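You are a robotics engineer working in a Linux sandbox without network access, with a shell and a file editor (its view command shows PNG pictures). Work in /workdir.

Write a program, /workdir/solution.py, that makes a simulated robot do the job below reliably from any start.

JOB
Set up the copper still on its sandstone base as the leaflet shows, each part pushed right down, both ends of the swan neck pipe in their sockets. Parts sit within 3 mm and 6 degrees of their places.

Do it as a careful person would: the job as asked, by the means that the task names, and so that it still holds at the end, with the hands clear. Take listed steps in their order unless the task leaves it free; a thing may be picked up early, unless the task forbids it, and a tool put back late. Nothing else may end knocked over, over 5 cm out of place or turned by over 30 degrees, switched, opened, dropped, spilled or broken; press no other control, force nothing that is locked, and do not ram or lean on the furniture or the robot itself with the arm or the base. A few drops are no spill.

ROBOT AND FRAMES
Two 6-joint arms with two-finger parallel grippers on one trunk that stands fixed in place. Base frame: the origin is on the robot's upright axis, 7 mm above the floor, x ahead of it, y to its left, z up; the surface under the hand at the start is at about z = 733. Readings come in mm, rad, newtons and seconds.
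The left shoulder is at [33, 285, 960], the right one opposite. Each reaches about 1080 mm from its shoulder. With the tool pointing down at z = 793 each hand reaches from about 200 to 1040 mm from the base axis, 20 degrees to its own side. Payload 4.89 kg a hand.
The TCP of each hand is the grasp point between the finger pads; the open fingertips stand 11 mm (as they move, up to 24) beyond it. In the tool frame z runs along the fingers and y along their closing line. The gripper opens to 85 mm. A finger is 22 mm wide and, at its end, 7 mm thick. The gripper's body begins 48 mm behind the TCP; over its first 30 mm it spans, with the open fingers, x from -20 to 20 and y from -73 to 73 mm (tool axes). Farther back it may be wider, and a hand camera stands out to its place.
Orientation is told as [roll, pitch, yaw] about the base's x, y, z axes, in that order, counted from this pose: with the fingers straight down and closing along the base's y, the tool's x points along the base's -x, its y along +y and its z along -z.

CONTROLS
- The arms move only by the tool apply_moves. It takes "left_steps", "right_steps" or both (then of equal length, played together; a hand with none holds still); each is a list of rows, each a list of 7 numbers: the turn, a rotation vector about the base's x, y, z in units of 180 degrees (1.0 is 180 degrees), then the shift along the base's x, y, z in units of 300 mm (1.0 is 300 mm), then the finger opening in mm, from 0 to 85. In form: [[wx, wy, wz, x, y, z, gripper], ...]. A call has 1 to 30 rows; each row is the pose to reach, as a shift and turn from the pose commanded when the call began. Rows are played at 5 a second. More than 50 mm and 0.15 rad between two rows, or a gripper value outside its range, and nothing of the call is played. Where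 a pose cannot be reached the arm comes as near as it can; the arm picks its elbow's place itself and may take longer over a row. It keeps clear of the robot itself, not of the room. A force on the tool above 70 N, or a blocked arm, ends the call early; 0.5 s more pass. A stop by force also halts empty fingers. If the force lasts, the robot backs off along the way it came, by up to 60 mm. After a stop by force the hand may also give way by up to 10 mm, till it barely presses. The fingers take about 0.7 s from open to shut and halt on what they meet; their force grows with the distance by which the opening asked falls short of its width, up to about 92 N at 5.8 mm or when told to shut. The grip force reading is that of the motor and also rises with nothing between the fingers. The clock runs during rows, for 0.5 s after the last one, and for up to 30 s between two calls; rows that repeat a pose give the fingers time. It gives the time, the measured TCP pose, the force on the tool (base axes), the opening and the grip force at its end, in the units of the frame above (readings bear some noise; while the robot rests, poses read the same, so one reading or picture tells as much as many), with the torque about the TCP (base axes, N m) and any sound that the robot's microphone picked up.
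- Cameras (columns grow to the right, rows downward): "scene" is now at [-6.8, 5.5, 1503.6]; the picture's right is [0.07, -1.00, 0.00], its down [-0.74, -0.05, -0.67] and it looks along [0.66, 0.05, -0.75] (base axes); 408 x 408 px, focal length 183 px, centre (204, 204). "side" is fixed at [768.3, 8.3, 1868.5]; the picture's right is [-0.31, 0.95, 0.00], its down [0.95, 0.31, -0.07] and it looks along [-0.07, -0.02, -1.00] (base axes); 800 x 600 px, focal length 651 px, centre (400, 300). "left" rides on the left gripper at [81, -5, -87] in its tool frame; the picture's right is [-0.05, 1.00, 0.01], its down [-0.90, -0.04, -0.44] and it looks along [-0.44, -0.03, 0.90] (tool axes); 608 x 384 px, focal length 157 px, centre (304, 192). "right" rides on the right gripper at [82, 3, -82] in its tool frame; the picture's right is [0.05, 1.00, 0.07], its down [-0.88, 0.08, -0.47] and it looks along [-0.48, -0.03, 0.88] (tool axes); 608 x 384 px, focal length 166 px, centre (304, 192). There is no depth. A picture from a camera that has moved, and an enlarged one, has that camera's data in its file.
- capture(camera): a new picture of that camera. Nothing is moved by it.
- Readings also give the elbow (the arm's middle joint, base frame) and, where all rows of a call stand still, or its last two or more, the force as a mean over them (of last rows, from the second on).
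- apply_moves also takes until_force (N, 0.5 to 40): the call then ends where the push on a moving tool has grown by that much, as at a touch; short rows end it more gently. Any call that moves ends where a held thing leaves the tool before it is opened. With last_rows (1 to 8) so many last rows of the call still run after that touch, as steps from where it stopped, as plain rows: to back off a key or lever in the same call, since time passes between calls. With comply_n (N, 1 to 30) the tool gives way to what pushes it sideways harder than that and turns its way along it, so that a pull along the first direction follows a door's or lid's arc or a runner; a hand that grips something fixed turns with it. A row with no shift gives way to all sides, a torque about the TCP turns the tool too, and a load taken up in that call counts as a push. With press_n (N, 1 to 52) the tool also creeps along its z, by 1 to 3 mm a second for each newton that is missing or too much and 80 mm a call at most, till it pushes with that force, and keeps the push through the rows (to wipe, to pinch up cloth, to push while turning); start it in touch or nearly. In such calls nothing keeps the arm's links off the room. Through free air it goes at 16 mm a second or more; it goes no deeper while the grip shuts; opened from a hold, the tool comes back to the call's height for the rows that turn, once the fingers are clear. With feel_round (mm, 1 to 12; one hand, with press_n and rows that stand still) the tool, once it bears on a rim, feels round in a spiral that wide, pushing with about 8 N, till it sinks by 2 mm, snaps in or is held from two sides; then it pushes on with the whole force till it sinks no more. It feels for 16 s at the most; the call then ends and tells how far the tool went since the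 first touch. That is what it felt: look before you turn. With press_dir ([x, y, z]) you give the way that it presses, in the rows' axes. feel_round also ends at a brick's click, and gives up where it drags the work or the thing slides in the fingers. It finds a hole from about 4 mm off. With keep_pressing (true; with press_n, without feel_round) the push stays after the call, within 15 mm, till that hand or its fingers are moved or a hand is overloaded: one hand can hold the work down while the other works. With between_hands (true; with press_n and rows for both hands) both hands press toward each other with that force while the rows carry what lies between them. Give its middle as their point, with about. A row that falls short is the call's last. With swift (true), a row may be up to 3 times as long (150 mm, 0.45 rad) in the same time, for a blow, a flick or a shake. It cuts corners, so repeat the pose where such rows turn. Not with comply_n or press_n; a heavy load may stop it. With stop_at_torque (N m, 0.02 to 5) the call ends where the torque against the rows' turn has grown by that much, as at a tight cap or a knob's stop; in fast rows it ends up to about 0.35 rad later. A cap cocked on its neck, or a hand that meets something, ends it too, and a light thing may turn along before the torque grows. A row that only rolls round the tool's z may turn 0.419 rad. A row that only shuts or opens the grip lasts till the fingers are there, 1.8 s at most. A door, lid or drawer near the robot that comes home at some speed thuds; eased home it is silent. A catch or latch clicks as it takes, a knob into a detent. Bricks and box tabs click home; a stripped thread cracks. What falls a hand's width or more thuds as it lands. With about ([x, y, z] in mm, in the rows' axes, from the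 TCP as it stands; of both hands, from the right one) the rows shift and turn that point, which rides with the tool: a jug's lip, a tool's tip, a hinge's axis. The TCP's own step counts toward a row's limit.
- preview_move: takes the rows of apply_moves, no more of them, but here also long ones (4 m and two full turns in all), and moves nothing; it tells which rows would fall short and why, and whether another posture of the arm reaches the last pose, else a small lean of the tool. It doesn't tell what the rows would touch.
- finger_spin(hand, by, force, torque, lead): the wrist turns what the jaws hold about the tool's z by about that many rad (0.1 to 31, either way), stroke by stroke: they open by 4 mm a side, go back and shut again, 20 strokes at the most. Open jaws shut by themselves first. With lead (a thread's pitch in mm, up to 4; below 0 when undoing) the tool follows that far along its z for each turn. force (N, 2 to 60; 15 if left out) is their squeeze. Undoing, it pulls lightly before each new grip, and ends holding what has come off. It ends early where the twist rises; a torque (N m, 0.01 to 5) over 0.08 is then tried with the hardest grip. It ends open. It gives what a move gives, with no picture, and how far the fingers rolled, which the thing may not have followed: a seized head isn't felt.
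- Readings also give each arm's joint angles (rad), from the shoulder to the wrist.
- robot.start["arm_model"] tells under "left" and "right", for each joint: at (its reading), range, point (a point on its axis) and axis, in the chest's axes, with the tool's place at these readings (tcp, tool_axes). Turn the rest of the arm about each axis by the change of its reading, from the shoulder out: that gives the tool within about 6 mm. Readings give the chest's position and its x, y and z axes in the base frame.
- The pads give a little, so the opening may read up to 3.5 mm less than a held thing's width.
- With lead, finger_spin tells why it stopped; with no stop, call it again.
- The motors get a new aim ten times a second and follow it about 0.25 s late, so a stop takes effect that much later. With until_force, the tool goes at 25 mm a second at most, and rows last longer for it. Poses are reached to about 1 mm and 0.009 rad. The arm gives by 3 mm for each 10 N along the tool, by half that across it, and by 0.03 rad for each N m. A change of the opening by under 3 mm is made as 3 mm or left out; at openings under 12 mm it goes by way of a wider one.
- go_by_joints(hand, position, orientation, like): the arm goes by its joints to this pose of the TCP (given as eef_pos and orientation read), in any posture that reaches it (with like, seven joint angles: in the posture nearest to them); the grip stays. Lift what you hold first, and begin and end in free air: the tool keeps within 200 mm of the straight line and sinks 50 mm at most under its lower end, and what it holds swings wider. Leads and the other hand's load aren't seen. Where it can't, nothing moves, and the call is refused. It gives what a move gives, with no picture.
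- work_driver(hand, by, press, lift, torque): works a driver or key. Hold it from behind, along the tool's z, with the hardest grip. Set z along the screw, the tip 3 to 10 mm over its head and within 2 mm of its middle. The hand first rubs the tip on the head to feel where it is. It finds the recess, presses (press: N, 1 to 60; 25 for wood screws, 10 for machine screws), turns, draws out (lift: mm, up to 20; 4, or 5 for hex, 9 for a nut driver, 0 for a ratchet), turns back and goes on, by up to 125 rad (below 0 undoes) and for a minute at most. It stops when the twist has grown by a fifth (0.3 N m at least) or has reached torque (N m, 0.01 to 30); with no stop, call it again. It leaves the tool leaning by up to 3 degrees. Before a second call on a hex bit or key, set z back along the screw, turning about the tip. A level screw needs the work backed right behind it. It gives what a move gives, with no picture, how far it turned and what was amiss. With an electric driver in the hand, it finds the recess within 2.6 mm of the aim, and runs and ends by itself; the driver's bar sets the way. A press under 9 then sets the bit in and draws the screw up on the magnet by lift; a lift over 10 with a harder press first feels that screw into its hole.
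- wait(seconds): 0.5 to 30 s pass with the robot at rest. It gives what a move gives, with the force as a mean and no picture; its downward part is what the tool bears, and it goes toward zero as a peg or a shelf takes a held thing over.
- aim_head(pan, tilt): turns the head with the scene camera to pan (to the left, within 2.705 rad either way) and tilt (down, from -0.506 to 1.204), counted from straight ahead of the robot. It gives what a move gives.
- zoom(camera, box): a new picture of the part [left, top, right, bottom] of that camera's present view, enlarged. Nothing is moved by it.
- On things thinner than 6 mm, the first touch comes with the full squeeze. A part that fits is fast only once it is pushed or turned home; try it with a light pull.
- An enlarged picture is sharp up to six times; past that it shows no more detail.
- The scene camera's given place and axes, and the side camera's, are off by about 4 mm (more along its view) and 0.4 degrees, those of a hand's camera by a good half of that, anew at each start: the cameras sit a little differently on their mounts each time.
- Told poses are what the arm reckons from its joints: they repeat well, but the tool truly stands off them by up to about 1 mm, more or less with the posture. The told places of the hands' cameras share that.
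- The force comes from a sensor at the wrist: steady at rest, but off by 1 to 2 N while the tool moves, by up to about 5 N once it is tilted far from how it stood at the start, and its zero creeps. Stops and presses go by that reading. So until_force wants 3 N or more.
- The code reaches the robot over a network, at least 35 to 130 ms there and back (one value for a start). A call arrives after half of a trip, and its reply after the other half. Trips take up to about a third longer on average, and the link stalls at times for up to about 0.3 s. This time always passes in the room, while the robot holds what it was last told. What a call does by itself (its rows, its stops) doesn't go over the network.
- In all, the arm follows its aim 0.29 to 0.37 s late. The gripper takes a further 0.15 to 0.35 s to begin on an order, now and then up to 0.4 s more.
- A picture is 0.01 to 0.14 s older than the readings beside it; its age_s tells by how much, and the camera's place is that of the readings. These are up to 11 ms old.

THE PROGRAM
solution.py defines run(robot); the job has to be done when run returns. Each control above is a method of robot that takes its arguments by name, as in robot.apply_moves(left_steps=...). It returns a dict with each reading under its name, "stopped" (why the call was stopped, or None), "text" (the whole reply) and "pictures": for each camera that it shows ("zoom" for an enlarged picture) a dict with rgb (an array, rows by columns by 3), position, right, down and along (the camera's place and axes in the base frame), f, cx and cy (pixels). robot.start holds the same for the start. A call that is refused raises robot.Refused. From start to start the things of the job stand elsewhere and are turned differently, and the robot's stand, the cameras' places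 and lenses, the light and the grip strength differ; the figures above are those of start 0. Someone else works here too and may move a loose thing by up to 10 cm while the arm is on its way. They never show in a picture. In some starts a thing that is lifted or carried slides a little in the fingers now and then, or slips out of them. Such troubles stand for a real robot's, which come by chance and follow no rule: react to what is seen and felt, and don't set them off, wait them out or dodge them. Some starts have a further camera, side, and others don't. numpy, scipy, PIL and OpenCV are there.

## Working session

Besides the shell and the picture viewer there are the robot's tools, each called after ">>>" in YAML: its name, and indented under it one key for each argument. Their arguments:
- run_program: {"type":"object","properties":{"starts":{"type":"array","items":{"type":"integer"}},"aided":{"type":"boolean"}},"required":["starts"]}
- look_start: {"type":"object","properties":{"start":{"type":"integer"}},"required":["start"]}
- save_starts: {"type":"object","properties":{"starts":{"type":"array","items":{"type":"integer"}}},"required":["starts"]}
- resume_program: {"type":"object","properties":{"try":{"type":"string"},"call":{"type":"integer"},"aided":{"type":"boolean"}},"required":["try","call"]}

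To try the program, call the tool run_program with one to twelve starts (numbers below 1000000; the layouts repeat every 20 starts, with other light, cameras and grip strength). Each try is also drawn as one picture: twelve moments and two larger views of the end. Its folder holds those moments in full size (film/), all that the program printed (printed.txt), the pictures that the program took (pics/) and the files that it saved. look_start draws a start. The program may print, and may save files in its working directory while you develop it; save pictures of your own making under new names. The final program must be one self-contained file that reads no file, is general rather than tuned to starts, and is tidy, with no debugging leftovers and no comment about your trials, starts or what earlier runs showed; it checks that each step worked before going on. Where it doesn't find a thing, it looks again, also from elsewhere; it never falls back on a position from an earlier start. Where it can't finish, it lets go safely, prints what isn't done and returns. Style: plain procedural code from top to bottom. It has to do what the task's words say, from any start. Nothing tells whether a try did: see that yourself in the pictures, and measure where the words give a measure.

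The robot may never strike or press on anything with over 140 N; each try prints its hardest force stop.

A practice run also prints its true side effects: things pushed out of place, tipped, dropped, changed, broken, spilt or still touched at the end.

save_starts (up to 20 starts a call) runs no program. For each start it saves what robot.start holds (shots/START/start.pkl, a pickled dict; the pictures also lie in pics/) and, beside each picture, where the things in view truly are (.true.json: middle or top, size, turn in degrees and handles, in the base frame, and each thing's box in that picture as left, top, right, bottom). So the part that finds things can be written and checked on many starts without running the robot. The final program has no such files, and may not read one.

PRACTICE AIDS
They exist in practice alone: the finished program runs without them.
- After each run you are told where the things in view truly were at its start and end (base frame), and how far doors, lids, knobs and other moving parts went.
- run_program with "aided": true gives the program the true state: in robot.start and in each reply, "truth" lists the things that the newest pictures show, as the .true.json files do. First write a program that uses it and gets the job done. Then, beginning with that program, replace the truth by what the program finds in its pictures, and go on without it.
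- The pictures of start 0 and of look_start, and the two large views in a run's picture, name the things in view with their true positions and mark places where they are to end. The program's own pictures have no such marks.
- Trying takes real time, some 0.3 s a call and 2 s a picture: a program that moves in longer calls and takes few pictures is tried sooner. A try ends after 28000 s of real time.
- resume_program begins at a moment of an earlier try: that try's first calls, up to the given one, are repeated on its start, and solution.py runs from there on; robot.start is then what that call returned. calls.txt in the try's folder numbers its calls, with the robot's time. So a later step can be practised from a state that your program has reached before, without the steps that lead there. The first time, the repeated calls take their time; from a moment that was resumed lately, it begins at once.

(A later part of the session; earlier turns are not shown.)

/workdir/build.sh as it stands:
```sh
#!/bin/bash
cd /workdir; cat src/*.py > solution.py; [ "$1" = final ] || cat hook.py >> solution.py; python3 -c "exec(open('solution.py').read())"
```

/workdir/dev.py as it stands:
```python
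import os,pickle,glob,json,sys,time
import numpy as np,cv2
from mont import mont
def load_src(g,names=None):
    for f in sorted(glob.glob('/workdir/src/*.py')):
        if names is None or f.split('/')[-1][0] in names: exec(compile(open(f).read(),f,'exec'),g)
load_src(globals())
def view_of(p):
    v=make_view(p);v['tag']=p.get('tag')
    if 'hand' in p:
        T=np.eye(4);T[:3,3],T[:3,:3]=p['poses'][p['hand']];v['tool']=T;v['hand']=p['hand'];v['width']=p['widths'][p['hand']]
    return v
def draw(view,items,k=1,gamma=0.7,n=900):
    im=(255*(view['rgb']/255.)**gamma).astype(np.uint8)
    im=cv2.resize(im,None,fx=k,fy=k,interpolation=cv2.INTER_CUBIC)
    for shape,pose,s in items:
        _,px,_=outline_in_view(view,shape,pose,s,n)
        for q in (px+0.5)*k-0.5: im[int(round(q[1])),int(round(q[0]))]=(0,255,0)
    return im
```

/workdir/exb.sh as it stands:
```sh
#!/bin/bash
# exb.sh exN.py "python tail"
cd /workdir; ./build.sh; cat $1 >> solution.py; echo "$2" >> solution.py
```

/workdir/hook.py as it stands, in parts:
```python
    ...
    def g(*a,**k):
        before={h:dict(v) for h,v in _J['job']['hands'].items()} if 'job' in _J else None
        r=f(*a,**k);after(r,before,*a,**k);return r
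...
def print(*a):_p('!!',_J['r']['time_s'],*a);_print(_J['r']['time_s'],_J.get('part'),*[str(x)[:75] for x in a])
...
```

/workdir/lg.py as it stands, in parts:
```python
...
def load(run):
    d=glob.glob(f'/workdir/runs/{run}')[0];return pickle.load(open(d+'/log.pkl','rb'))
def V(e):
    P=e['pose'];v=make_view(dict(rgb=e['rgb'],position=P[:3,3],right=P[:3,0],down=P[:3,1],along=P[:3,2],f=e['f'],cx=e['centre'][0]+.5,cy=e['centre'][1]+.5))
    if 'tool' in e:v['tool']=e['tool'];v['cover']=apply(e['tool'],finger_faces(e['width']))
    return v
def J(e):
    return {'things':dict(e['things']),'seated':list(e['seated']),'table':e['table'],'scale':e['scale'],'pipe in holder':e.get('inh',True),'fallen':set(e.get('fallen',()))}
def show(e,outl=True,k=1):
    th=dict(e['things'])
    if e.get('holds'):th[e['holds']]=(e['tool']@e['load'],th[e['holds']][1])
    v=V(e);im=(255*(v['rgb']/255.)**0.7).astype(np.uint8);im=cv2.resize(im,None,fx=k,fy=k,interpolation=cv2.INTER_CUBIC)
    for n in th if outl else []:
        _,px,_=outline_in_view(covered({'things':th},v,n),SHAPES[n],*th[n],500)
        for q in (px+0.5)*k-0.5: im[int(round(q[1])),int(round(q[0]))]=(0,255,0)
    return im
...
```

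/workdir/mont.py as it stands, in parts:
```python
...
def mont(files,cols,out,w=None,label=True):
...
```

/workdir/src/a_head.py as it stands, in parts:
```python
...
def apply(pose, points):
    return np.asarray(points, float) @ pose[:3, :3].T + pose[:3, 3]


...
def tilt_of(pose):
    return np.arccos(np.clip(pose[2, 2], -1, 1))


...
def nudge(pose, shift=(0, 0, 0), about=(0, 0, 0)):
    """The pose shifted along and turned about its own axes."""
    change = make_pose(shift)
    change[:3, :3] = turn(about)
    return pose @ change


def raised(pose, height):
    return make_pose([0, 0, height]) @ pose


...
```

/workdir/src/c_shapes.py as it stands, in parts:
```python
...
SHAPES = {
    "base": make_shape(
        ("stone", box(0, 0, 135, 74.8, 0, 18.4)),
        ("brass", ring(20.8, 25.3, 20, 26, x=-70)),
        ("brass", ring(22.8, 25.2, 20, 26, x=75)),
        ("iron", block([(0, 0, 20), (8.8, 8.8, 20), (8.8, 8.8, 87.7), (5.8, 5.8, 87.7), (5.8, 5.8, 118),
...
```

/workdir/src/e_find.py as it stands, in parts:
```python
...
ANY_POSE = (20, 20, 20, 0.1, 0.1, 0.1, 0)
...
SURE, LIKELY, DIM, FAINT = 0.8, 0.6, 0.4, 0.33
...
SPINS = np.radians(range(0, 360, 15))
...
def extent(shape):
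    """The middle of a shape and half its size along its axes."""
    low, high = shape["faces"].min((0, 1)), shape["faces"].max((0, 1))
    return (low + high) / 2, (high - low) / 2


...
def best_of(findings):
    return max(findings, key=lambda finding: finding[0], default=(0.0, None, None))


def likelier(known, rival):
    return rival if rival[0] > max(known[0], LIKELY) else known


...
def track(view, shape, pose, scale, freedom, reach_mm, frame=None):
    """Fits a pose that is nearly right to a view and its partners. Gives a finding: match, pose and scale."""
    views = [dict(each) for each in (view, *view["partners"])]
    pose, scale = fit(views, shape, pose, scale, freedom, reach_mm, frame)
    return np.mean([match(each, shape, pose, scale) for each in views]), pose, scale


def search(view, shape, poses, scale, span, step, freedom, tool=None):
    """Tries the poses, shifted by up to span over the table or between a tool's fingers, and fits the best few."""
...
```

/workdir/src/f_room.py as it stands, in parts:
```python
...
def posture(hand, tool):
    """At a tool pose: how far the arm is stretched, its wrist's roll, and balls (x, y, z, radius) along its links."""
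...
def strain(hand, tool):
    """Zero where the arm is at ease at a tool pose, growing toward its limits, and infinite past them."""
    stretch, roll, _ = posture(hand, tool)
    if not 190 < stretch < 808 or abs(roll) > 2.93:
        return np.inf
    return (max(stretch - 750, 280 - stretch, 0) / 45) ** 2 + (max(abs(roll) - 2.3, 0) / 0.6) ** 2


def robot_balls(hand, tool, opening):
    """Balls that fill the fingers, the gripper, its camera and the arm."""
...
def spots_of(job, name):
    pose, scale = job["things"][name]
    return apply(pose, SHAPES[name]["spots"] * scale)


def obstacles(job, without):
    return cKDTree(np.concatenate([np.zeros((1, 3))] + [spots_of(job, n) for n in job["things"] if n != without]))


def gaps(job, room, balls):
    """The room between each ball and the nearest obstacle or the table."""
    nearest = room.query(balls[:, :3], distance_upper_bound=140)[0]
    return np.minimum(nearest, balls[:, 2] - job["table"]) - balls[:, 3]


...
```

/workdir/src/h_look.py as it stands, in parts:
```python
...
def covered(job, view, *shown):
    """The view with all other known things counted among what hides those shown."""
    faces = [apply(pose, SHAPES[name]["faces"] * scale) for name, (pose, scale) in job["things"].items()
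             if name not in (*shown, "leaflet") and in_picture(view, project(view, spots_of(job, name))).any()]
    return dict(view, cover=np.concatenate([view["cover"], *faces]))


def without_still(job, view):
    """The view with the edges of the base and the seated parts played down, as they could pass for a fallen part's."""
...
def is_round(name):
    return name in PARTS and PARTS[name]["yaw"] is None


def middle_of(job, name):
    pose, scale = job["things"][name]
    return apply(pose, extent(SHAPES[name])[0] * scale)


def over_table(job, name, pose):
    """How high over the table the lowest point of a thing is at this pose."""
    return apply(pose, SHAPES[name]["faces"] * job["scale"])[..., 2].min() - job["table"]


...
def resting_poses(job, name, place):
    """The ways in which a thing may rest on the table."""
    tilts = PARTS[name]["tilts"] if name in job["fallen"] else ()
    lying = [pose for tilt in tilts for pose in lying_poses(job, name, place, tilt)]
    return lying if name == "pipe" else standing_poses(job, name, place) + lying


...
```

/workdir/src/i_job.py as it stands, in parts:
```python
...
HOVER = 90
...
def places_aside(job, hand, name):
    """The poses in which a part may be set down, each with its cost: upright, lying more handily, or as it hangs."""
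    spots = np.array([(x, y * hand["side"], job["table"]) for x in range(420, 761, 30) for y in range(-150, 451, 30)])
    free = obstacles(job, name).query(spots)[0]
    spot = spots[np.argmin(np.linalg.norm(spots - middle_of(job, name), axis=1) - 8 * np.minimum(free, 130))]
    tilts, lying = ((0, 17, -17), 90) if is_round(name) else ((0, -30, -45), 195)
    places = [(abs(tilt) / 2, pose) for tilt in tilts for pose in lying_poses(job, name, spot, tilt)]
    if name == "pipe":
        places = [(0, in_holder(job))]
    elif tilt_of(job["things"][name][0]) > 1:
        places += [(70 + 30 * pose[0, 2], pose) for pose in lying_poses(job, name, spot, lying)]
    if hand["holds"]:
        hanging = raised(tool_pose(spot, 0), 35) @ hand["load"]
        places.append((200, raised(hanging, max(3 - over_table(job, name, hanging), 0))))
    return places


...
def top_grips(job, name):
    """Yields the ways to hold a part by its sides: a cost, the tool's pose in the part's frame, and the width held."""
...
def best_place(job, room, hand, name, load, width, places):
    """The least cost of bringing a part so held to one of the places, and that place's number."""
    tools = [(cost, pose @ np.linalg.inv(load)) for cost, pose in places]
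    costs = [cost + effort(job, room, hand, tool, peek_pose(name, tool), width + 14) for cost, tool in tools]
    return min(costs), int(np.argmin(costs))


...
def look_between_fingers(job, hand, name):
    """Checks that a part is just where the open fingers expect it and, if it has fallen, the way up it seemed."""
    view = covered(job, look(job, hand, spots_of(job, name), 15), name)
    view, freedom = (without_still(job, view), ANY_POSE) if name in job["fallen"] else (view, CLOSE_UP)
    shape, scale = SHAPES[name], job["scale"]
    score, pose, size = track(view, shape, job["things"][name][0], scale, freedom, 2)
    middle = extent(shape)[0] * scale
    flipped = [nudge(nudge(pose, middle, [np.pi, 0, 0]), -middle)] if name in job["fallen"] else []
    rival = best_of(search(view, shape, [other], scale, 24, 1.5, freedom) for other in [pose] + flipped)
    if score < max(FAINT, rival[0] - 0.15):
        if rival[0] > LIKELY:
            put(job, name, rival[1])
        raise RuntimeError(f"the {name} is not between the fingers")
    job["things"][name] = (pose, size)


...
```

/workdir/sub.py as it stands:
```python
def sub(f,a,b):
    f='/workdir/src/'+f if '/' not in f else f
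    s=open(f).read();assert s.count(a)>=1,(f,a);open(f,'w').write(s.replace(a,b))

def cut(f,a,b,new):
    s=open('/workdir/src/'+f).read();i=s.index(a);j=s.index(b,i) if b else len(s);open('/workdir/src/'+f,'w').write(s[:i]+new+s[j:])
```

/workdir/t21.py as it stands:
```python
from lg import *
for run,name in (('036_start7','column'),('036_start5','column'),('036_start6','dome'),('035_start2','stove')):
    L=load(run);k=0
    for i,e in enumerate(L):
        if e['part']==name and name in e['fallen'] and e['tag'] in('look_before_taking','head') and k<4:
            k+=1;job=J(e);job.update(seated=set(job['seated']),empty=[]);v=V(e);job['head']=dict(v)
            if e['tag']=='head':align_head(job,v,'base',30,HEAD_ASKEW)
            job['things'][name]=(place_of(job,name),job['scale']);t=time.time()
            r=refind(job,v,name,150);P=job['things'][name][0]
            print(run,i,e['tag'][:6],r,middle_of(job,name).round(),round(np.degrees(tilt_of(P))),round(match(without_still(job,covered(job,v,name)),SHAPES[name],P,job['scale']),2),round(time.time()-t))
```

View /tmp/a.png

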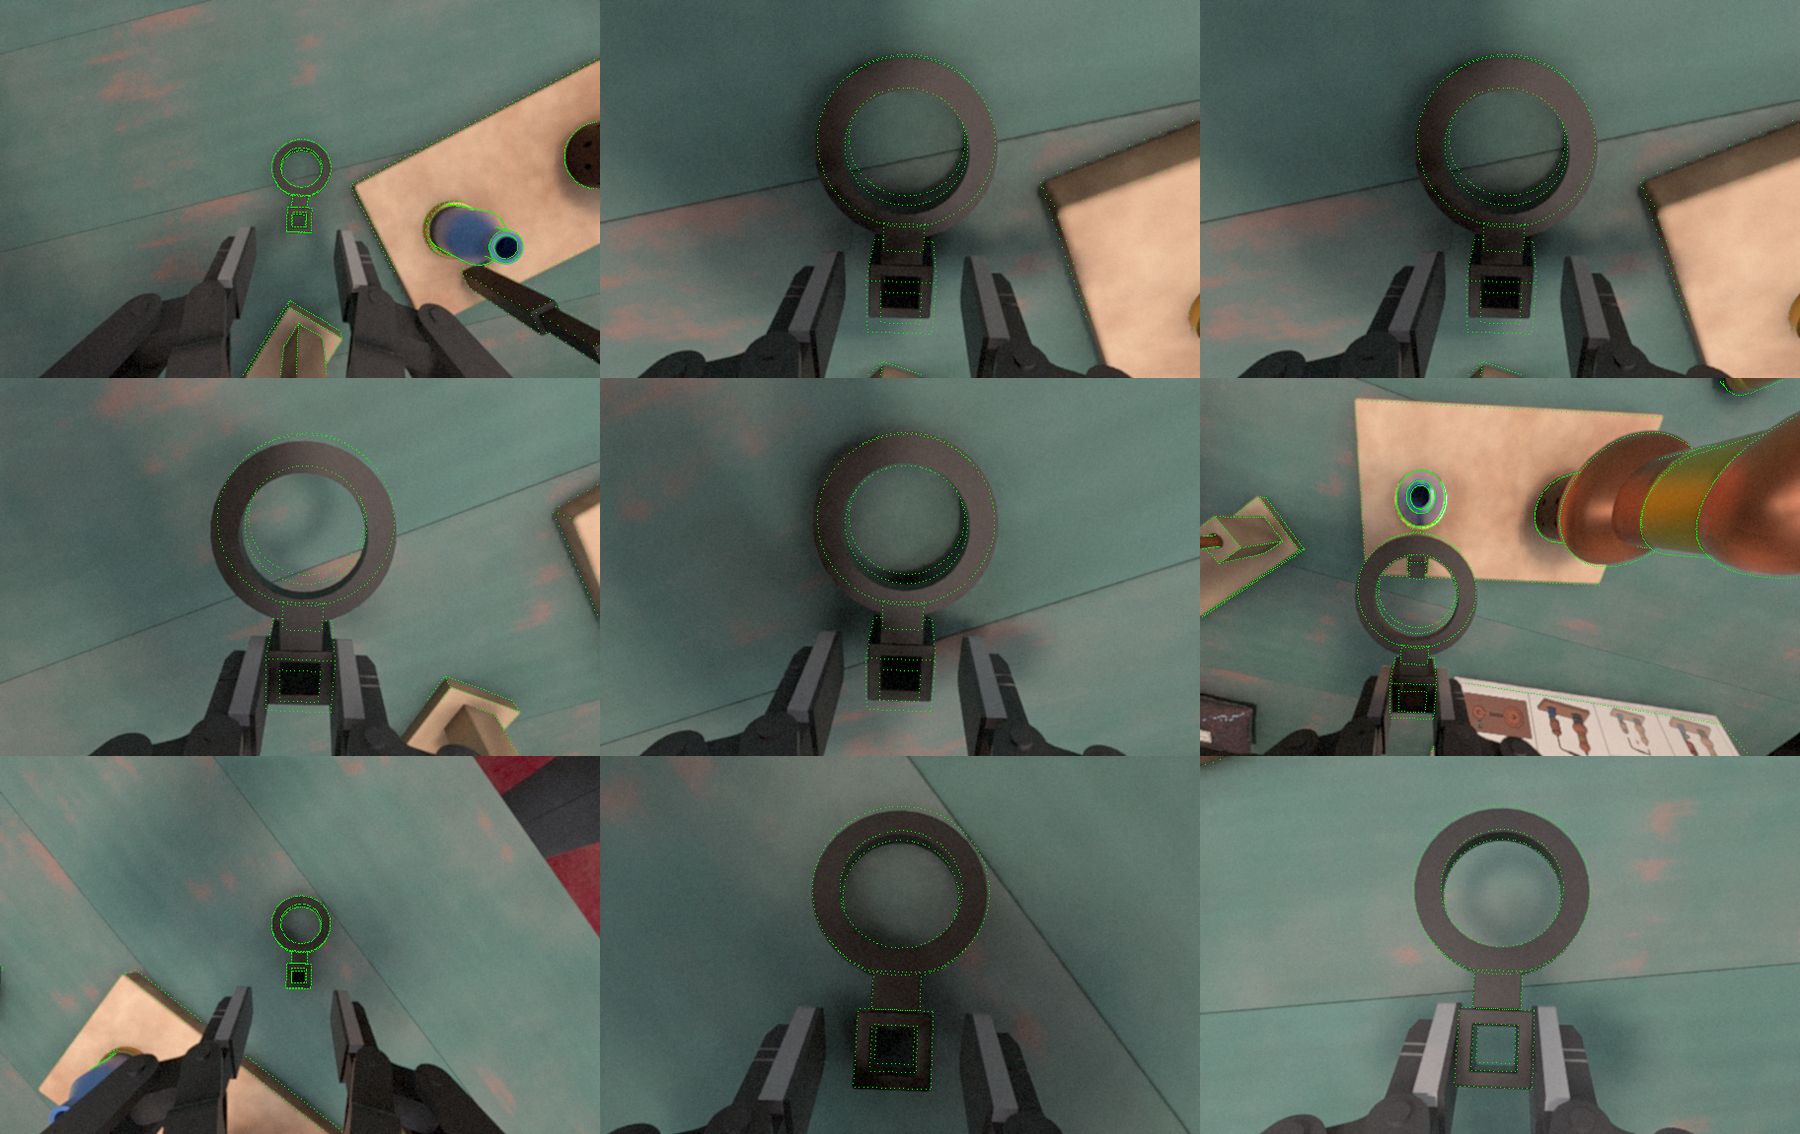

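```bash
cd /workdir && cat > t22.py <<'E'
from lg import *
S=pickle.load(open(f'runs/{sys.argv[1]}/states.pkl','rb'));job=S[-1][2];name='bracket'
pose,room=job['things'][name][0],obstacles(job,name);print(pose[:3,3],over_table(job,name,pose),np.degrees(tilt_of(pose)))
for hand in job['hands'].values():
    places=places_aside(job,hand,name)
    for extra,grip,width in top_grips(job,name):
        tool=pose@grip
        if np.pi-tilt_of(tool)<1.2 and extra in(25,):
            b=robot_balls(hand,tool,width+20);g=gaps(job,room,b)-.15*b[:,3]
            print(hand['name'],extra,round(np.degrees(np.arctan2(grip[0,2],-grip[2,2]))),'tilt',round(np.degrees(np.pi-tilt_of(tool))),np.array(posture(hand,tool)[:2]),round(strain(hand,tool),1),'gap',g.argmin(),g.min().round(1),np.array(best_place(job,room,hand,name,np.linalg.inv(grip),width,places)))
E
python3 t22.py 038_start25
```

```text
[ 677.6  -294.98  766.88] 0.0 166.20832367738655
left 25 -100 tilt 66 [1108.4     0.11] inf gap 28 -47.7 [ 28.94 137.  ]
left 25 -100 tilt 66 [1108.4    -3.03] inf gap 31 -50.0 [ 27.51 157.  ]
left 25 -115 tilt 52 [1056.83    0.17] inf gap 28 -36.3 [ 68.32 181.  ]
left 25 -115 tilt 52 [1056.83   -2.97] inf gap 28 -36.3 [inf  0.]
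left 25 129 tilt 65 [712.34  -2.93] inf gap 54 -37.0 [ 80.51 189.  ]
left 25 -129 tilt 37 [998.75   0.23] inf gap 28 -8.6 [ 66.54 180.  ]
left 25 -129 tilt 37 [998.75  -2.91] inf gap 32 -27.6 [ 67.01 180.  ]
left 25 129 tilt 65 [712.34   0.21] 0.0 gap 31 -49.2 [inf  0.]
left 25 143 tilt 51 [705.36  -2.85] 0.9 gap 14 6.7 [ 72.83 189.  ]
left 25 -143 tilt 23 [936.8    0.28] inf gap 0 8.6 [ 65.08 180.  ]
left 25 -143 tilt 23 [936.8   -2.86] inf gap 31 -31.3 [ 65.08 180.  ]
left 25 143 tilt 51 [705.36   0.29] 0.0 gap 31 -13.5 [inf  0.]
right 25 -100 tilt 66 [785.66  -0.11] 0.6 gap 28 -47.7 [ 29. 158.]
right 25 -100 tilt 66 [785.66   3.03] inf gap 31 -50.0 [ 27.49 173.  ]
right 25 -115 tilt 52 [734.91  -0.17] 0.0 gap 28 -36.3 [ 70.49 234.  ]
right 25 -115 tilt 52 [734.91   2.97] inf gap 28 -36.3 [inf  0.]
right 25 129 tilt 65 [424.13   2.89] 1.0 gap 54 -35.5 [ 73.09 235.  ]
right 25 -129 tilt 37 [678.15  -0.23] 0.0 gap 28 -8.6 [ 68.18 235.  ]
right 25 -129 tilt 37 [678.15   2.91] 1.0 gap 32 -27.6 [ 66.8 239. ]
right 25 129 tilt 65 [424.13  -0.25] 0.0 gap 31 -49.2 [inf  0.]
right 25 143 tilt 51 [403.86   2.8 ] 0.7 gap 14 6.7 [ 68.67 237.  ]
right 25 -143 tilt 23 [617.72  -0.29] 0.0 gap 0 8.6 [ 66.13 183.  ]
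right 25 -143 tilt 23 [617.72   2.85] 0.9 gap 31 -31.3 [ 64.72 180.  ]
right 25 143 tilt 51 [403.86  -0.34] 0.0 gap 31 -13.5 [inf  0.]
```

```bash
cd /workdir && python3 - <<'E'
from sub import *
sub('i_job.py','((0, -30, -45), 195)','((0, -45, -65), 195)')
sub('i_job.py','''    flipped = [nudge(nudge(pose, middle, [np.pi, 0, 0]), -middle)] if name in job["fallen"] else []
    rival = best_of(search(view, shape, [other], scale, 24, 1.5, freedom) for other in [pose] + flipped)
''','''    rivals = [[pose]]
    if name in job["fallen"]:
        rivals += [[nudge(nudge(pose, middle, [np.pi, 0, 0]), -middle)], resting_poses(job, name, apply(pose, middle))]
    rival = best_of(search(view, shape, poses, scale, 24, 1.5, freedom) for poses in rivals)
''')
E
cat > t23.py <<'E'
from lg import *
for run in sys.argv[1:]:
  for i,e in enumerate(load(run)):
    name=e['part']
    if e['tag']=='look_between_fingers' and name in e['fallen']:
        job=J(e);job.update(seated=set(job['seated']),empty=[]);view=without_still(job,covered(job,V(e),name));shape,scale=SHAPES[name],job['scale'];t=time.time()
        score,pose,size=track(view,shape,job['things'][name][0],scale,ANY_POSE,2);middle=extent(shape)[0]*scale
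        R=[search(view,shape,p,scale,24,1.5,ANY_POSE) for p in ([pose],[nudge(nudge(pose, middle, [np.pi, 0, 0]), -middle)], resting_poses(job, name, apply(pose, middle)))]
        print(run[:3],i,name,*[f'{s:.2f}/{np.degrees(tilt_of(P)):.0f}' for s,P,_ in [(score,pose,0)]+R if P is not None],round(time.time()-t),end=' | ')
E
python3 t23.py 039_start25 038_start25 038_start27 038_start28 035_start4
```

```text
039 1 bracket 0.38/2 0.37/2 0.24/178 0.63/166 1 | 039 4 bracket 0.44/2 0.45/2 0.30/175 0.75/166 1 | 039 14 bracket 0.74/167 0.75/167 0.39/14 0.75/166 1 | 039 17 bracket 0.74/166 0.74/166 0.41/14 0.74/166 1 | 039 20 bracket 0.54/3 0.58/2 0.24/179 0.75/166 1 | 039 23 bracket 0.43/2 0.43/2 0.28/175 0.73/166 1 | 039 32 bracket 0.80/167 0.80/167 0.45/13 0.80/167 1 | 039 35 bracket 0.77/167 0.77/167 0.40/13 0.77/167 1 | 039 38 bracket 0.57/2 0.56/2 0.28/176 0.73/166 1 | 039 43 bracket 0.81/166 0.81/166 0.66/14 0.81/166 1 | 039 46 bracket 0.82/166 0.82/166 0.64/14 0.82/166 1 | 039 49 bracket 0.82/166 0.82/166 0.66/14 0.82/166 1 | 038 18 burner 0.85/0 0.87/0 0.27/177 0.51/133 1 | 038 29 stove 0.19/32 0.30/32 0.26/148 0.48/92 1 | 038 32 stove 0.80/7 0.80/7 0.76/173 0.41/89 1 | 038 43 pot 0.91/1 0.91/1 0.39/178 0.35/68 1 | 038 55 column 0.83/46 0.83/46 0.56/136 0 | 038 58 column 0.97/0 0.97/0 0.52/178 0.97/0 1 | 038 71 dome 0.87/42 0.88/42 0.12/138 0 | 038 74 dome 0.95/1 0.96/1 0.20/178 0.96/1 1 | 038 85 flask 0.82/0 0.80/0 0.26/178 0.40/92 0 | 038 14 burner 0.93/0 0.93/0 0.23/179 0.50/3 1 | 038 25 stove 0.86/6 0.86/6 0.77/173 0.45/87 1 | 038 36 pot 0.85/15 0.85/15 0.35/163 0.32/91 1 | 038 47 column 0.87/0 0.88/0 0.51/176 0 | 038 76 bracket 0.86/1 0.86/1 0.41/179 0.56/163 2 | 038 99 pipe 0.92/86 0.95/87 0.33/93 0.84/87 1 | 038 19 burner 0.86/0 0.86/0 0.30/175 0.50/110 1 | 038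 30 stove 0.88/0 0.87/0 0.79/180 0.36/2 1 | 038 41 pot 0.92/0 0.92/0 0.42/178 0.42/90 1 | 038 52 column 0.95/0 0.96/0 0.58/177 0.96/0 1 | 038 59 column 0.80/173 0.81/173 0.91/0 0.90/0 1 | 038 62 column 0.88/90 0.88/90 0.73/90 0.86/90 1 | 038 65 column 0.90/0 0.91/0 0.50/178 0.91/0 1 | 038 75 dome 0.93/21 0.92/21 0.28/159 0 | 038 80 column 0.89/0 0.89/0 0.51/175 0 | 038 87 dome 0.85/3 0.85/3 0.15/178 0.91/1 2 | 038 102 flask 0.92/0 0.89/0 0.29/178 0.37/90 1 | 038 116 bracket 0.89/5 0.89/5 0.43/174 0.39/3 1 | 038 129 cooler 0.93/1 0.93/1 0.38/178 0.39/91 1 | 038 143 pipe 0.83/2 0.82/2 0.33/177 0.05/89 1 | 035 14 burner 0.35/5 0.87/0 0.32/177 0.51/133 1 | 035 17 burner 0.90/0 0.91/0 0.28/177 0.58/132 1 | 035 30 stove 0.59/3 0.85/6 0.80/173 0.42/91 0 | 035 33 stove 0.89/7 0.89/7 0.86/173 0.46/90 1 | 035 47 pot 0.77/27 0.95/30 0.41/153 0.49/110 2 | 035 50 pot 0.89/30 0.89/30 0.44/151 0.57/1 1 | 035 53 pot 0.97/0 0.97/0 0.45/175 0.97/0 1 | 
```

```bash
cd /workdir && python3 - <<'E'
from sub import *
sub('i_job.py','rival[0] - 0.15','rival[0] - 0.1')
sub('e_find.py','max(known[0], LIKELY)','max(known[0] + 0.05, LIKELY)')
E
python3 t21.py | head -8; ./exb.sh ex9.py "SEED,PROB,NEAR,WHICH=1,0,110,[];RUN,NAME,K='038_start25','bracket',2;_run=_resumed"
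```

```text
036_start7 44 look_b True [728. 173. 903.] 42 0.96 1
036_start7 46 look_b True [728. 174. 904.] 42 0.94 1
036_start7 47 look_b True [728. 173. 903.] 42 0.94 1
036_start7 49 look_b True [728. 173. 904.] 42 0.92 1
036_start5 44 look_b True [707. -33. 895.] 43 0.93 1
036_start5 46 look_b True [707. -32. 893.] 43 0.79 11
036_start5 47 look_b True [703. -40. 895.] 44 0.88 1
036_start5 48 look_b True [708. -33. 896.] 43 0.81 1
```

>>> resume_program:
  try: "038_start25"
  call: 342
  aided: true

```text
start 25: the program ran to its end; ended at 772 s after 73 calls; force stops 0; side effects: none; picture: runs/040_start25/film.png
truly, at the start (base frame, mm): sandstone still base middle [718.0, -103.0, 800.0], turned -82.0 degrees; brass spirit burner middle [782.0, 230.0, 762.0], turned 146.0 degrees; iron stove drum middle [881.0, -190.0, 770.0], turned -174.0 degrees; copper still pot middle [688.0, -455.0, 779.0], turned -26.0 degrees; brass herb column middle [807.0, 70.0, 762.0], turned -114.0 degrees; copper onion dome middle [499.0, 288.0, 771.0], turned -95.0 degrees; blue scent flask middle [576.0, -203.0, 772.0], turned 113.0 degrees; iron ring bracket middle [644.0, -368.0, 755.0], turned 174.0 degrees; copper cooler drum middle [576.0, 69.0, 785.0], turned -27.0 degrees; copper swan neck pipe middle [833.0, -383.0, 803.0], turned -50.0 degrees; pipe holder middle [833.0, -383.0, 780.0], turned -50.0 degrees
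truly, at the end (base frame, mm): sandstone still base middle [718.0, -103.0, 800.0], turned -82.0 degrees; iron stove drum middle [708.0, -37.0, 789.0], turned -159.0 degrees; copper still pot middle [709.0, -37.0, 845.0], turned 174.0 degrees; brass herb column middle [709.0, -37.0, 891.0], turned 24.0 degrees; copper onion dome middle [709.0, -37.0, 929.0], turned -96.0 degrees; blue scent flask middle [728.0, -174.0, 791.0], turned 37.0 degrees; iron ring bracket middle [744.0, -172.0, 838.0], turned -82.0 degrees; copper cooler drum middle [576.0, 69.0, 785.0], turned -27.0 degrees; copper swan neck pipe middle [833.0, -383.0, 803.0], turned -50.0 degrees
772.3 bracket 7 True
ENDS stov 0.7/0 pot 1.4/0 colu 1.4/0 dome 1.4/0 flas 0.3/0 brac 0.9/1 cool 297.7/0 pipe 331.3/0
cpu 35
```

```bash
cd /workdir && rm -rf src_v6 && cp -r src src_v6 && ./exb.sh ex9.py "SEED,PROB,NEAR,WHICH=5,.8,70,list(PARTS)"
```

```text
(no output)
```

>>> run_program:
  starts: [9,10,11,12,13]
  aided: true

```text
start 9: the program ran to its end; ended at 310 s after 214 calls; force stops 0; side effects: none; picture: runs/041_start9/film.png
truly, at the start (base frame, mm): sandstone still base middle [589.0, 243.0, 803.0], turned -121.0 degrees; brass spirit burner middle [828.0, 434.0, 764.0], turned 139.0 degrees; iron stove drum middle [611.0, -207.0, 772.0], turned 166.0 degrees; copper still pot middle [642.0, -42.0, 781.0], turned -152.0 degrees; brass herb column middle [813.0, 134.0, 764.0], turned 58.0 degrees; copper onion dome middle [730.0, 520.0, 773.0], turned 166.0 degrees; blue scent flask middle [866.0, -282.0, 774.0], turned -77.0 degrees; iron ring bracket middle [506.0, -8.0, 756.0], turned -77.0 degrees; copper cooler drum middle [814.0, 250.0, 788.0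], turned -74.0 degrees; copper swan neck pipe middle [894.0, -113.0, 806.0], turned -88.0 degrees; leaflet middle [1008.0, 280.0, 887.0], turned -97.0 degrees; pipe holder middle [894.0, -113.0, 783.0], turned -88.0 degrees
truly, at the end (base frame, mm): sandstone still base middle [588.0, 244.0, 803.0], turned -121.0 degrees; brass spirit burner middle [625.0, 303.0, 784.0], turned 136.0 degrees; iron stove drum middle [624.0, 303.0, 792.0], turned -151.0 degrees; copper still pot middle [625.0, 303.0, 850.0], turned -121.0 degrees; brass herb column middle [624.0, 303.0, 897.0], turned 75.0 degrees; copper onion dome middle [890.0, 357.0, 768.0], turned -108.0 degrees; blue scent flask middle [866.0, -282.0, 774.0], turned -77.0 degrees; iron ring bracket middle [506.0, -8.0, 756.0], turned -77.0 degrees; copper cooler drum middle [814.0, 250.0, 788.0], turned -74.0 degrees; copper swan neck pipe middle [894.0, -113.0, 806.0], turned -88.0 degrees
65.0 burner Trouble: DROP [([796.0, 401.0, 764.0], 0)].
146.6 stove Trouble: DROP [([714.0, 195.0, 772.0], 0)].
250.7 dome Trouble: the dome is not between the fingers.
266.0 dome Trouble: DROP [([890.0, 357.0, 768.0], 124)].
273.9 dome Trouble: no hand can take the dome where it is to go.
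282.3 dome Trouble: no hand can take the dome where it is to go.
283.8 dome Trouble: no hand can take the dome where it is to go.
285.2 dome Trouble: no hand can take the dome where it is to go.
286.7 dome Trouble: no hand can take the dome where it is to go.
294.3 dome Trouble: no hand can take the dome where it is to go.
295.7 dome Trouble: no hand can take the dome where it is to go.
297.2 dome Trouble: no hand can take the dome where it is to go.
298.7 dome Trouble: no hand can take the dome where it is to go.
306.2 dome Trouble: no hand can take the dome where it is to go.
306.2 dome Stopped: the dome won't go in.
310.1 dome Not done: dome, flask, bracket, cooler, pipe
ENDS burn 1.2/0 stov 0.4/0 pot 1.0/0 colu 0.6/0 dome 319.9/124 flas 560.6/0 brac 208.1/0 cool 285.9/0 pipe 490.8/0
cpu 52

start 10: the program ran to its end; ended at 622 s after 347 calls; force stops 0; side effects: none; picture: runs/041_start10/film.png
truly, at the start (base frame, mm): sandstone still base middle [701.0, 122.0, 805.0], turned -69.0 degrees; brass spirit burner middle [751.0, 485.0, 768.0], turned -53.0 degrees; iron stove drum middle [619.0, -273.0, 776.0], turned -173.0 degrees; copper still pot middle [689.0, -158.0, 784.0], turned 119.0 degrees; brass herb column middle [526.0, -250.0, 768.0], turned 92.0 degrees; copper onion dome middle [743.0, 358.0, 777.0], turned 97.0 degrees; blue scent flask middle [484.0, 129.0, 778.0], turned 148.0 degrees; iron ring bracket middle [575.0, -3.0, 761.0], turned -87.0 degrees; copper cooler drum middle [429.0, 293.0, 790.0], turned 128.0 degrees; copper swan neck pipe middle [916.0, -82.0, 808.0], turned -70.0 degrees; leaflet middle [950.0, 262.0, 887.0], turned -81.0 degrees
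truly, at the end (base frame, mm): sandstone still base middle [701.0, 122.0, 805.0], turned -69.0 degrees; brass spirit burner middle [678.0, 183.0, 787.0], turned -81.0 degrees; iron stove drum middle [678.0, 183.0, 795.0], turned -66.0 degrees; copper still pot middle [678.0, 183.0, 849.0], turned 150.0 degrees; brass herb column middle [679.0, 183.0, 893.0], turned -63.0 degrees; copper onion dome middle [678.0, 183.0, 931.0], turned 119.0 degrees; blue scent flask middle [726.0, 56.0, 796.0], turned 85.0 degrees; iron ring bracket middle [621.0, 19.0, 761.0], turned -79.0 degrees; copper cooler drum middle [429.0, 293.0, 790.0], turned 128.0 degrees; copper swan neck pipe middle [916.0, -82.0, 808.0], turned -70.0 degrees
65.5 burner Trouble: DROP [([749.0, 478.0, 768.0], 0)].
210.6 column Trouble: DROP [([456.0, -126.0, 768.0], 180)].
283.4 column Trouble: the column is not between the fingers.
297.1 column Trouble: the column is not between the fingers.
315.7 column Trouble: the column is not between the fingers.
402.0 dome Trouble: DROP [([751.0, 264.0, 777.0], 0)].
550.9 bracket Trouble: DROP [([621.0, 19.0, 761.0], 0)].
563.5 bracket Trouble: no hand can take the bracket where it is to go.
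572.0 bracket Trouble: no hand can take the bracket where it is to go.
584.6 bracket Trouble: no hand can take the bracket where it is to go.
586.9 bracket Trouble: no hand can take the bracket where it is to go.
589.5 bracket Trouble: no hand can take the bracket where it is to go.
591.8 bracket Trouble: no hand can take the bracket where it is to go.
600.9 bracket Trouble: no hand can take the bracket where it is to go.
603.2 bracket Trouble: no hand can take the bracket where it is to go.
605.5 bracket Trouble: no hand can take the bracket where it is to go.
607.8 bracket Trouble: no hand can take the bracket where it is to go.
616.8 bracket Trouble: no hand can take the bracket where it is to go.
616.8 bracket Stopped: the bracket won't go in.
621.9 bracket Not done: bracket, cooler, pipe
ENDS burn 0.9/0 stov 0.8/0 pot 0.8/0 colu 1.7/0 dome 0.9/0 flas 0.9/0 brac 150.2/0 cool 387.4/0 pipe 323.7/0
cpu 123

start 11: the program ran to its end; ended at 736 s after 423 calls; force stops 0; side effects: none; picture: runs/041_start11/film.png
truly, at the start (base frame, mm): sandstone still base middle [643.0, 31.0, 806.0], turned -79.0 degrees; brass spirit burner middle [469.0, 102.0, 764.0], turned -57.0 degrees; iron stove drum middle [684.0, -239.0, 773.0], turned 34.0 degrees; copper still pot middle [645.0, 400.0, 782.0], turned 88.0 degrees; brass herb column middle [786.0, -116.0, 764.0], turned 23.0 degrees; copper onion dome middle [765.0, 165.0, 774.0], turned 74.0 degrees; blue scent flask middle [393.0, -234.0, 775.0], turned 78.0 degrees; iron ring bracket middle [467.0, -49.0, 756.0], turned 161.0 degrees; copper cooler drum middle [599.0, 257.0, 789.0], turned 60.0 degrees; copper swan neck pipe middle [817.0, -268.0, 809.0], turned -88.0 degrees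; pipe holder middle [817.0, -268.0, 784.0], turned -88.0 degrees; leaflet middle [962.0, 147.0, 874.0], turned -88.0 degrees
truly, at the end (base frame, mm): sandstone still base middle [643.0, 31.0, 806.0], turned -79.0 degrees; brass spirit burner middle [629.0, 104.0, 786.0], turned -47.0 degrees; iron stove drum middle [629.0, 103.0, 794.0], turned 57.0 degrees; copper still pot middle [629.0, 104.0, 855.0], turned 20.0 degrees; brass herb column middle [629.0, 103.0, 906.0], turned 170.0 degrees; copper onion dome middle [629.0, 102.0, 948.0], turned -104.0 degrees; blue scent flask middle [657.0, -46.0, 796.0], turned 2.0 degrees; iron ring bracket middle [674.0, -43.0, 848.0], turned -79.0 degrees; copper cooler drum middle [838.0, 322.0, 771.0], turned -4.0 degrees; copper swan neck pipe middle [817.0, -268.0, 809.0], turned -88.0 degrees
68.5 burner Trouble: DROP [([465.0, 100.0, 764.0], 0)].
129.7 stove Trouble: DROP [([684.0, -240.0, 773.0], 0)].
197.9 pot Trouble: DROP [([555.0, 362.0, 781.0], 110)].
294.4 column Trouble: DROP [([861.0, -80.0, 769.0], 90)].
434.7 dome Trouble: DROP [([829.0, 202.0, 768.0], 124)].
577.9 flask Trouble: DROP [([447.0, -197.0, 775.0], 0)].
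681.7 cooler Trouble: DROP [([838.0, 322.0, 771.0], 90)].
694.3 cooler Trouble: no hand can take the cooler where it is to go.
701.0 cooler Trouble: no hand can take the cooler where it is to go.
708.2 cooler Trouble: no hand can take the cooler where it is to go.
709.8 cooler Trouble: no hand can take the cooler where it is to go.
711.4 cooler Trouble: no hand can take the cooler where it is to go.
713.1 cooler Trouble: no hand can take the cooler where it is to go.
720.5 cooler Trouble: no hand can take the cooler where it is to go.
722.0 cooler Trouble: no hand can take the cooler where it is to go.
723.6 cooler Trouble: no hand can take the cooler where it is to go.
725.2 cooler Trouble: no hand can take the cooler where it is to go.
732.4 cooler Trouble: no hand can take the cooler where it is to go.
732.4 cooler Stopped: the cooler won't go in.
736.3 cooler Not done: cooler, pipe
ENDS burn 1.0/0 stov 0.7/0 pot 1.3/0 colu 0.3/0 dome 1.1/0 flas 1.2/0 brac 1.0/1 cool 424.4/90 pipe 375.9/0
cpu 109

start 12: the program ran to its end; ended at 1105 s after 574 calls; force stops 0; side effects: still helmet was dropped, not set down; still neck was dropped, not set down; still bracket was dropped, not set down; picture: runs/041_start12/film.png
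truly, at the start (base frame, mm): sandstone still base middle [793.0, -54.0, 800.0], turned -70.0 degrees; brass spirit burner middle [641.0, 162.0, 763.0], turned 129.0 degrees; iron stove drum middle [987.0, -106.0, 771.0], turned -11.0 degrees; copper still pot middle [792.0, 359.0, 779.0], turned -146.0 degrees; brass herb column middle [608.0, -240.0, 763.0], turned -43.0 degrees; copper onion dome middle [876.0, 311.0, 772.0], turned 74.0 degrees; blue scent flask middle [823.0, 198.0, 773.0], turned 124.0 degrees; iron ring bracket middle [769.0, -256.0, 756.0], turned -71.0 degrees; copper cooler drum middle [711.0, -332.0, 785.0], turned -116.0 degrees; copper swan neck pipe middle [922.0, -321.0, 803.0], turned -115.0 degrees
truly, at the end (base frame, mm): sandstone still base middle [793.0, -54.0, 800.0], turned -70.0 degrees; brass spirit burner middle [771.0, 8.0, 782.0], turned 105.0 degrees; iron stove drum middle [771.0, 8.0, 790.0], turned 2.0 degrees; copper still pot middle [771.0, 8.0, 844.0], turned 50.0 degrees; brass herb column middle [771.0, 8.0, 889.0], turned 95.0 degrees; copper onion dome middle [771.0, 8.0, 926.0], turned -79.0 degrees; blue scent flask middle [818.0, -120.0, 791.0], turned 155.0 degrees; iron ring bracket middle [831.0, -114.0, 837.0], turned -70.0 degrees; copper cooler drum middle [817.0, -119.0, 864.0], turned -71.0 degrees; copper swan neck pipe middle [793.0, -56.0, 939.0], turned -70.0 degrees
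107.0 stove Trouble: DROP [([947.0, -79.0, 771.0], 0)].
182.6 pot Trouble: DROP [([808.0, 290.0, 779.0], 0)].
242.9 column Trouble: DROP [([700.0, -273.0, 768.0], 90)].
386.9 dome Trouble: DROP [([878.0, 66.0, 767.0], 124)].
483.4 dome Trouble: the dome is not where it was.
587.0 flask Trouble: DROP [([809.0, 138.0, 773.0], 0)].
656.1 bracket Trouble: DROP [([840.0, -191.0, 768.0], 20)].
668.8 bracket Trouble: no hand can take the bracket where it is to go.
686.9 bracket Trouble: no hand can take the bracket where it is to go.
697.0 bracket Trouble: no hand can take the bracket where it is to go.
708.3 bracket Trouble: no hand can take the bracket where it is to go.
727.9 bracket Trouble: no hand can take the bracket where it is to go.
746.9 bracket Trouble: no hand can take the bracket where it is to go.
768.3 bracket Trouble: no hand can take the bracket where it is to go.
787.1 bracket Trouble: no hand can take the bracket where it is to go.
805.8 bracket Trouble: no hand can take the bracket where it is to go.
824.8 bracket Trouble: no hand can take the bracket where it is to go.
940.5 cooler Trouble: DROP [([710.0, -332.0, 785.0], 0)].
1003.9 pipe Trouble: DROP [([891.0, -224.0, 751.0], 87)].
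1030.3 pipe Trouble: the pipe is not between the fingers.
1104.7 pipe The still is set up.
ENDS burn 1.2/0 stov 1.2/0 pot 1.2/0 colu 1.3/0 dome 1.2/0 flas 0.9/0 brac 0.9/2 cool 0.8/2 pipe 1.4/1
cpu 215

start 13: the program ran to its end; ended at 756 s after 436 calls; force stops 0; side effects: none; picture: runs/041_start13/film.png
truly, at the start (base frame, mm): sandstone still base middle [605.0, -15.0, 801.0], turned -175.0 degrees; brass spirit burner middle [699.0, 273.0, 761.0], turned 71.0 degrees; iron stove drum middle [843.0, 75.0, 769.0], turned 71.0 degrees; copper still pot middle [621.0, 458.0, 778.0], turned 11.0 degrees; brass herb column middle [731.0, -243.0, 761.0], turned -156.0 degrees; copper onion dome middle [640.0, -358.0, 770.0], turned -45.0 degrees; blue scent flask middle [654.0, -198.0, 771.0], turned 113.0 degrees; iron ring bracket middle [482.0, -173.0, 752.0], turned -103.0 degrees; copper cooler drum middle [789.0, 235.0, 785.0], turned 0.0 degrees; copper swan neck pipe middle [849.0, -158.0, 804.0], turned -100.0 degrees; pipe holder middle [849.0, -158.0, 780.0], turned -100.0 degrees; leaflet middle [1059.0, 175.0, 881.0], turned -92.0 degrees
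truly, at the end (base frame, mm): sandstone still base middle [605.0, -15.0, 801.0], turned -175.0 degrees; brass spirit burner middle [677.0, -9.0, 781.0], turned 58.0 degrees; iron stove drum middle [677.0, -9.0, 789.0], turned 55.0 degrees; copper still pot middle [677.0, -9.0, 849.0], turned -24.0 degrees; brass herb column middle [676.0, -9.0, 898.0], turned -129.0 degrees; copper onion dome middle [676.0, -10.0, 939.0], turned -22.0 degrees; blue scent flask middle [529.0, -21.0, 791.0], turned 112.0 degrees; iron ring bracket middle [530.0, -37.0, 842.0], turned -175.0 degrees; copper cooler drum middle [529.0, -21.0, 871.0], turned -22.0 degrees; copper swan neck pipe middle [602.0, -15.0, 952.0], turned -176.0 degrees
65.5 burner Trouble: DROP [([715.0, 275.0, 761.0], 0)].
147.2 stove Trouble: DROP [([840.0, 72.0, 769.0], 0)].
207.5 pot Trouble: DROP [([667.0, 309.0, 777.0], 110)].
307.0 column Trouble: DROP [([731.0, -53.0, 781.0], 0)].
418.8 flask Trouble: DROP [([570.0, -185.0, 762.0], 90)].
596.1 pipe Trouble: DROP [([763.0, -44.0, 757.0], 71)].
660.2 pipe Trouble: the left hand fell short.
662.5 pipe Trouble: the left hand fell short.
664.9 pipe Trouble: the left hand fell short.
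668.5 pipe Trouble: the left hand fell short.
756.3 pipe The still is set up.
ENDS burn 1.2/0 stov 1.2/0 pot 1.2/0 colu 0.4/0 dome 1.4/0 flas 0.8/0 brac 0.5/2 cool 0.6/2 pipe 0.2/2
cpu 146
```

```bash
cd /workdir && diff -rq src src_v6; cat > t24.py <<'E'
from lg import *
import collections
ims=[]
for run,k in (('041_start9',-1),('041_start10',-1),('041_start11',-1),('041_start12',None)):
    S=pickle.load(open(f'runs/{run}/states.pkl','rb'))
    t,name,job=S[k] if k else [s for s in S if s[1]=='bracket'][5]
    pose,room=job['things'][name][0],obstacles(job,name);print(run,name,middle_of(job,name).round(),pose[:3,2],round(over_table(job,name,pose),1))
    spins=[0] if not is_round(name) else SPINS[abs(np.sin(SPINS)) < 0.3]
    names=[n for n in job['things'] if n!=name];trees={n:cKDTree(spots_of(job,n)) for n in names}
    for hand in job['hands'].values():
        out=[]
        for extra,grip,width in top_grips(job,name):
          for spin in spins:
            tool=nudge(pose,about=[0,0,spin])@grip
            if np.pi-tilt_of(tool)<1.2 and max(strain(hand,tool),strain(hand,raised(tool,HOVER)))<np.inf:
                b=robot_balls(hand,tool,min(width+20,85));G=np.array([gaps(job,room,b+[0,0,h,0])-.15*b[:,3] for h in(0,25,60)]);g=G.min(0);i=g.argmin()
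                d={n:tr.query(b[i,:3]+[0,0,(0,25,60)[G[:,i].argmin()]])[0] for n,tr in trees.items()};d['table']=b[i,2]-job['table']
                out.append((round(float(g.min()),1),int(i),min(d,key=d.get),extra,round(np.degrees(np.pi-tilt_of(tool)))))
        print('  ',hand['name'],sorted(out)[::-1][:4])
    e=[e for e in load(run) if e['t']<=t and e['tag']=='look_before_taking'][-1];ims.append(show(e))
mont(ims,2,'/tmp/a.png',800)
E
python3 t24.py
```

```text
041_start9 dome [890. 357. 769.] [ 0.25 -0.79 -0.56] -0.0
   left [(-1.3, 17, 'leaflet', 30, 22), (-1.3, 3, 'leaflet', 30, 22), (-1.8, 24, 'leaflet', 30, 13), (-1.8, 10, 'leaflet', 30, 13)]
   right []
041_start10 bracket [620.  18. 762.] [0.02 0.   1.  ] 0.0
   left [(-1.0, 20, 'base', 3, 42), (-1.0, 0, 'base', 0, 42), (-2.2, 20, 'base', 15, 43), (-2.2, 20, 'base', 3, 13)]
   right [(-1.0, 20, 'base', 3, 42), (-1.0, 0, 'base', 0, 42), (-2.2, 20, 'base', 15, 43), (-2.2, 20, 'base', 3, 13)]
041_start11 cooler [838. 322. 772.] [ 0.07  1.   -0.  ] -0.0
   left [(-2.8, 17, 'leaflet', 30, 18), (-2.8, 3, 'leaflet', 30, 18), (-3.0, 17, 'leaflet', 30, 16), (-3.0, 3, 'leaflet', 30, 16)]
   right []
041_start12 bracket [ 840. -186.  753.] [-0.09  0.26 -0.96] 0.0
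   left [(-17.5, 10, 'flask', 45, 44), (-20.0, 11, 'flask', 15, 44), (-28.9, 49, 'dome', 45, 31), (-32.7, 49, 'dome', 15, 31)]
   right [(-2.4, 14, 'base', 55, 51), (-2.7, 15, 'base', 25, 65), (-3.3, 14, 'base', 55, 65), (-4.0, 14, 'base', 25, 51)]
```

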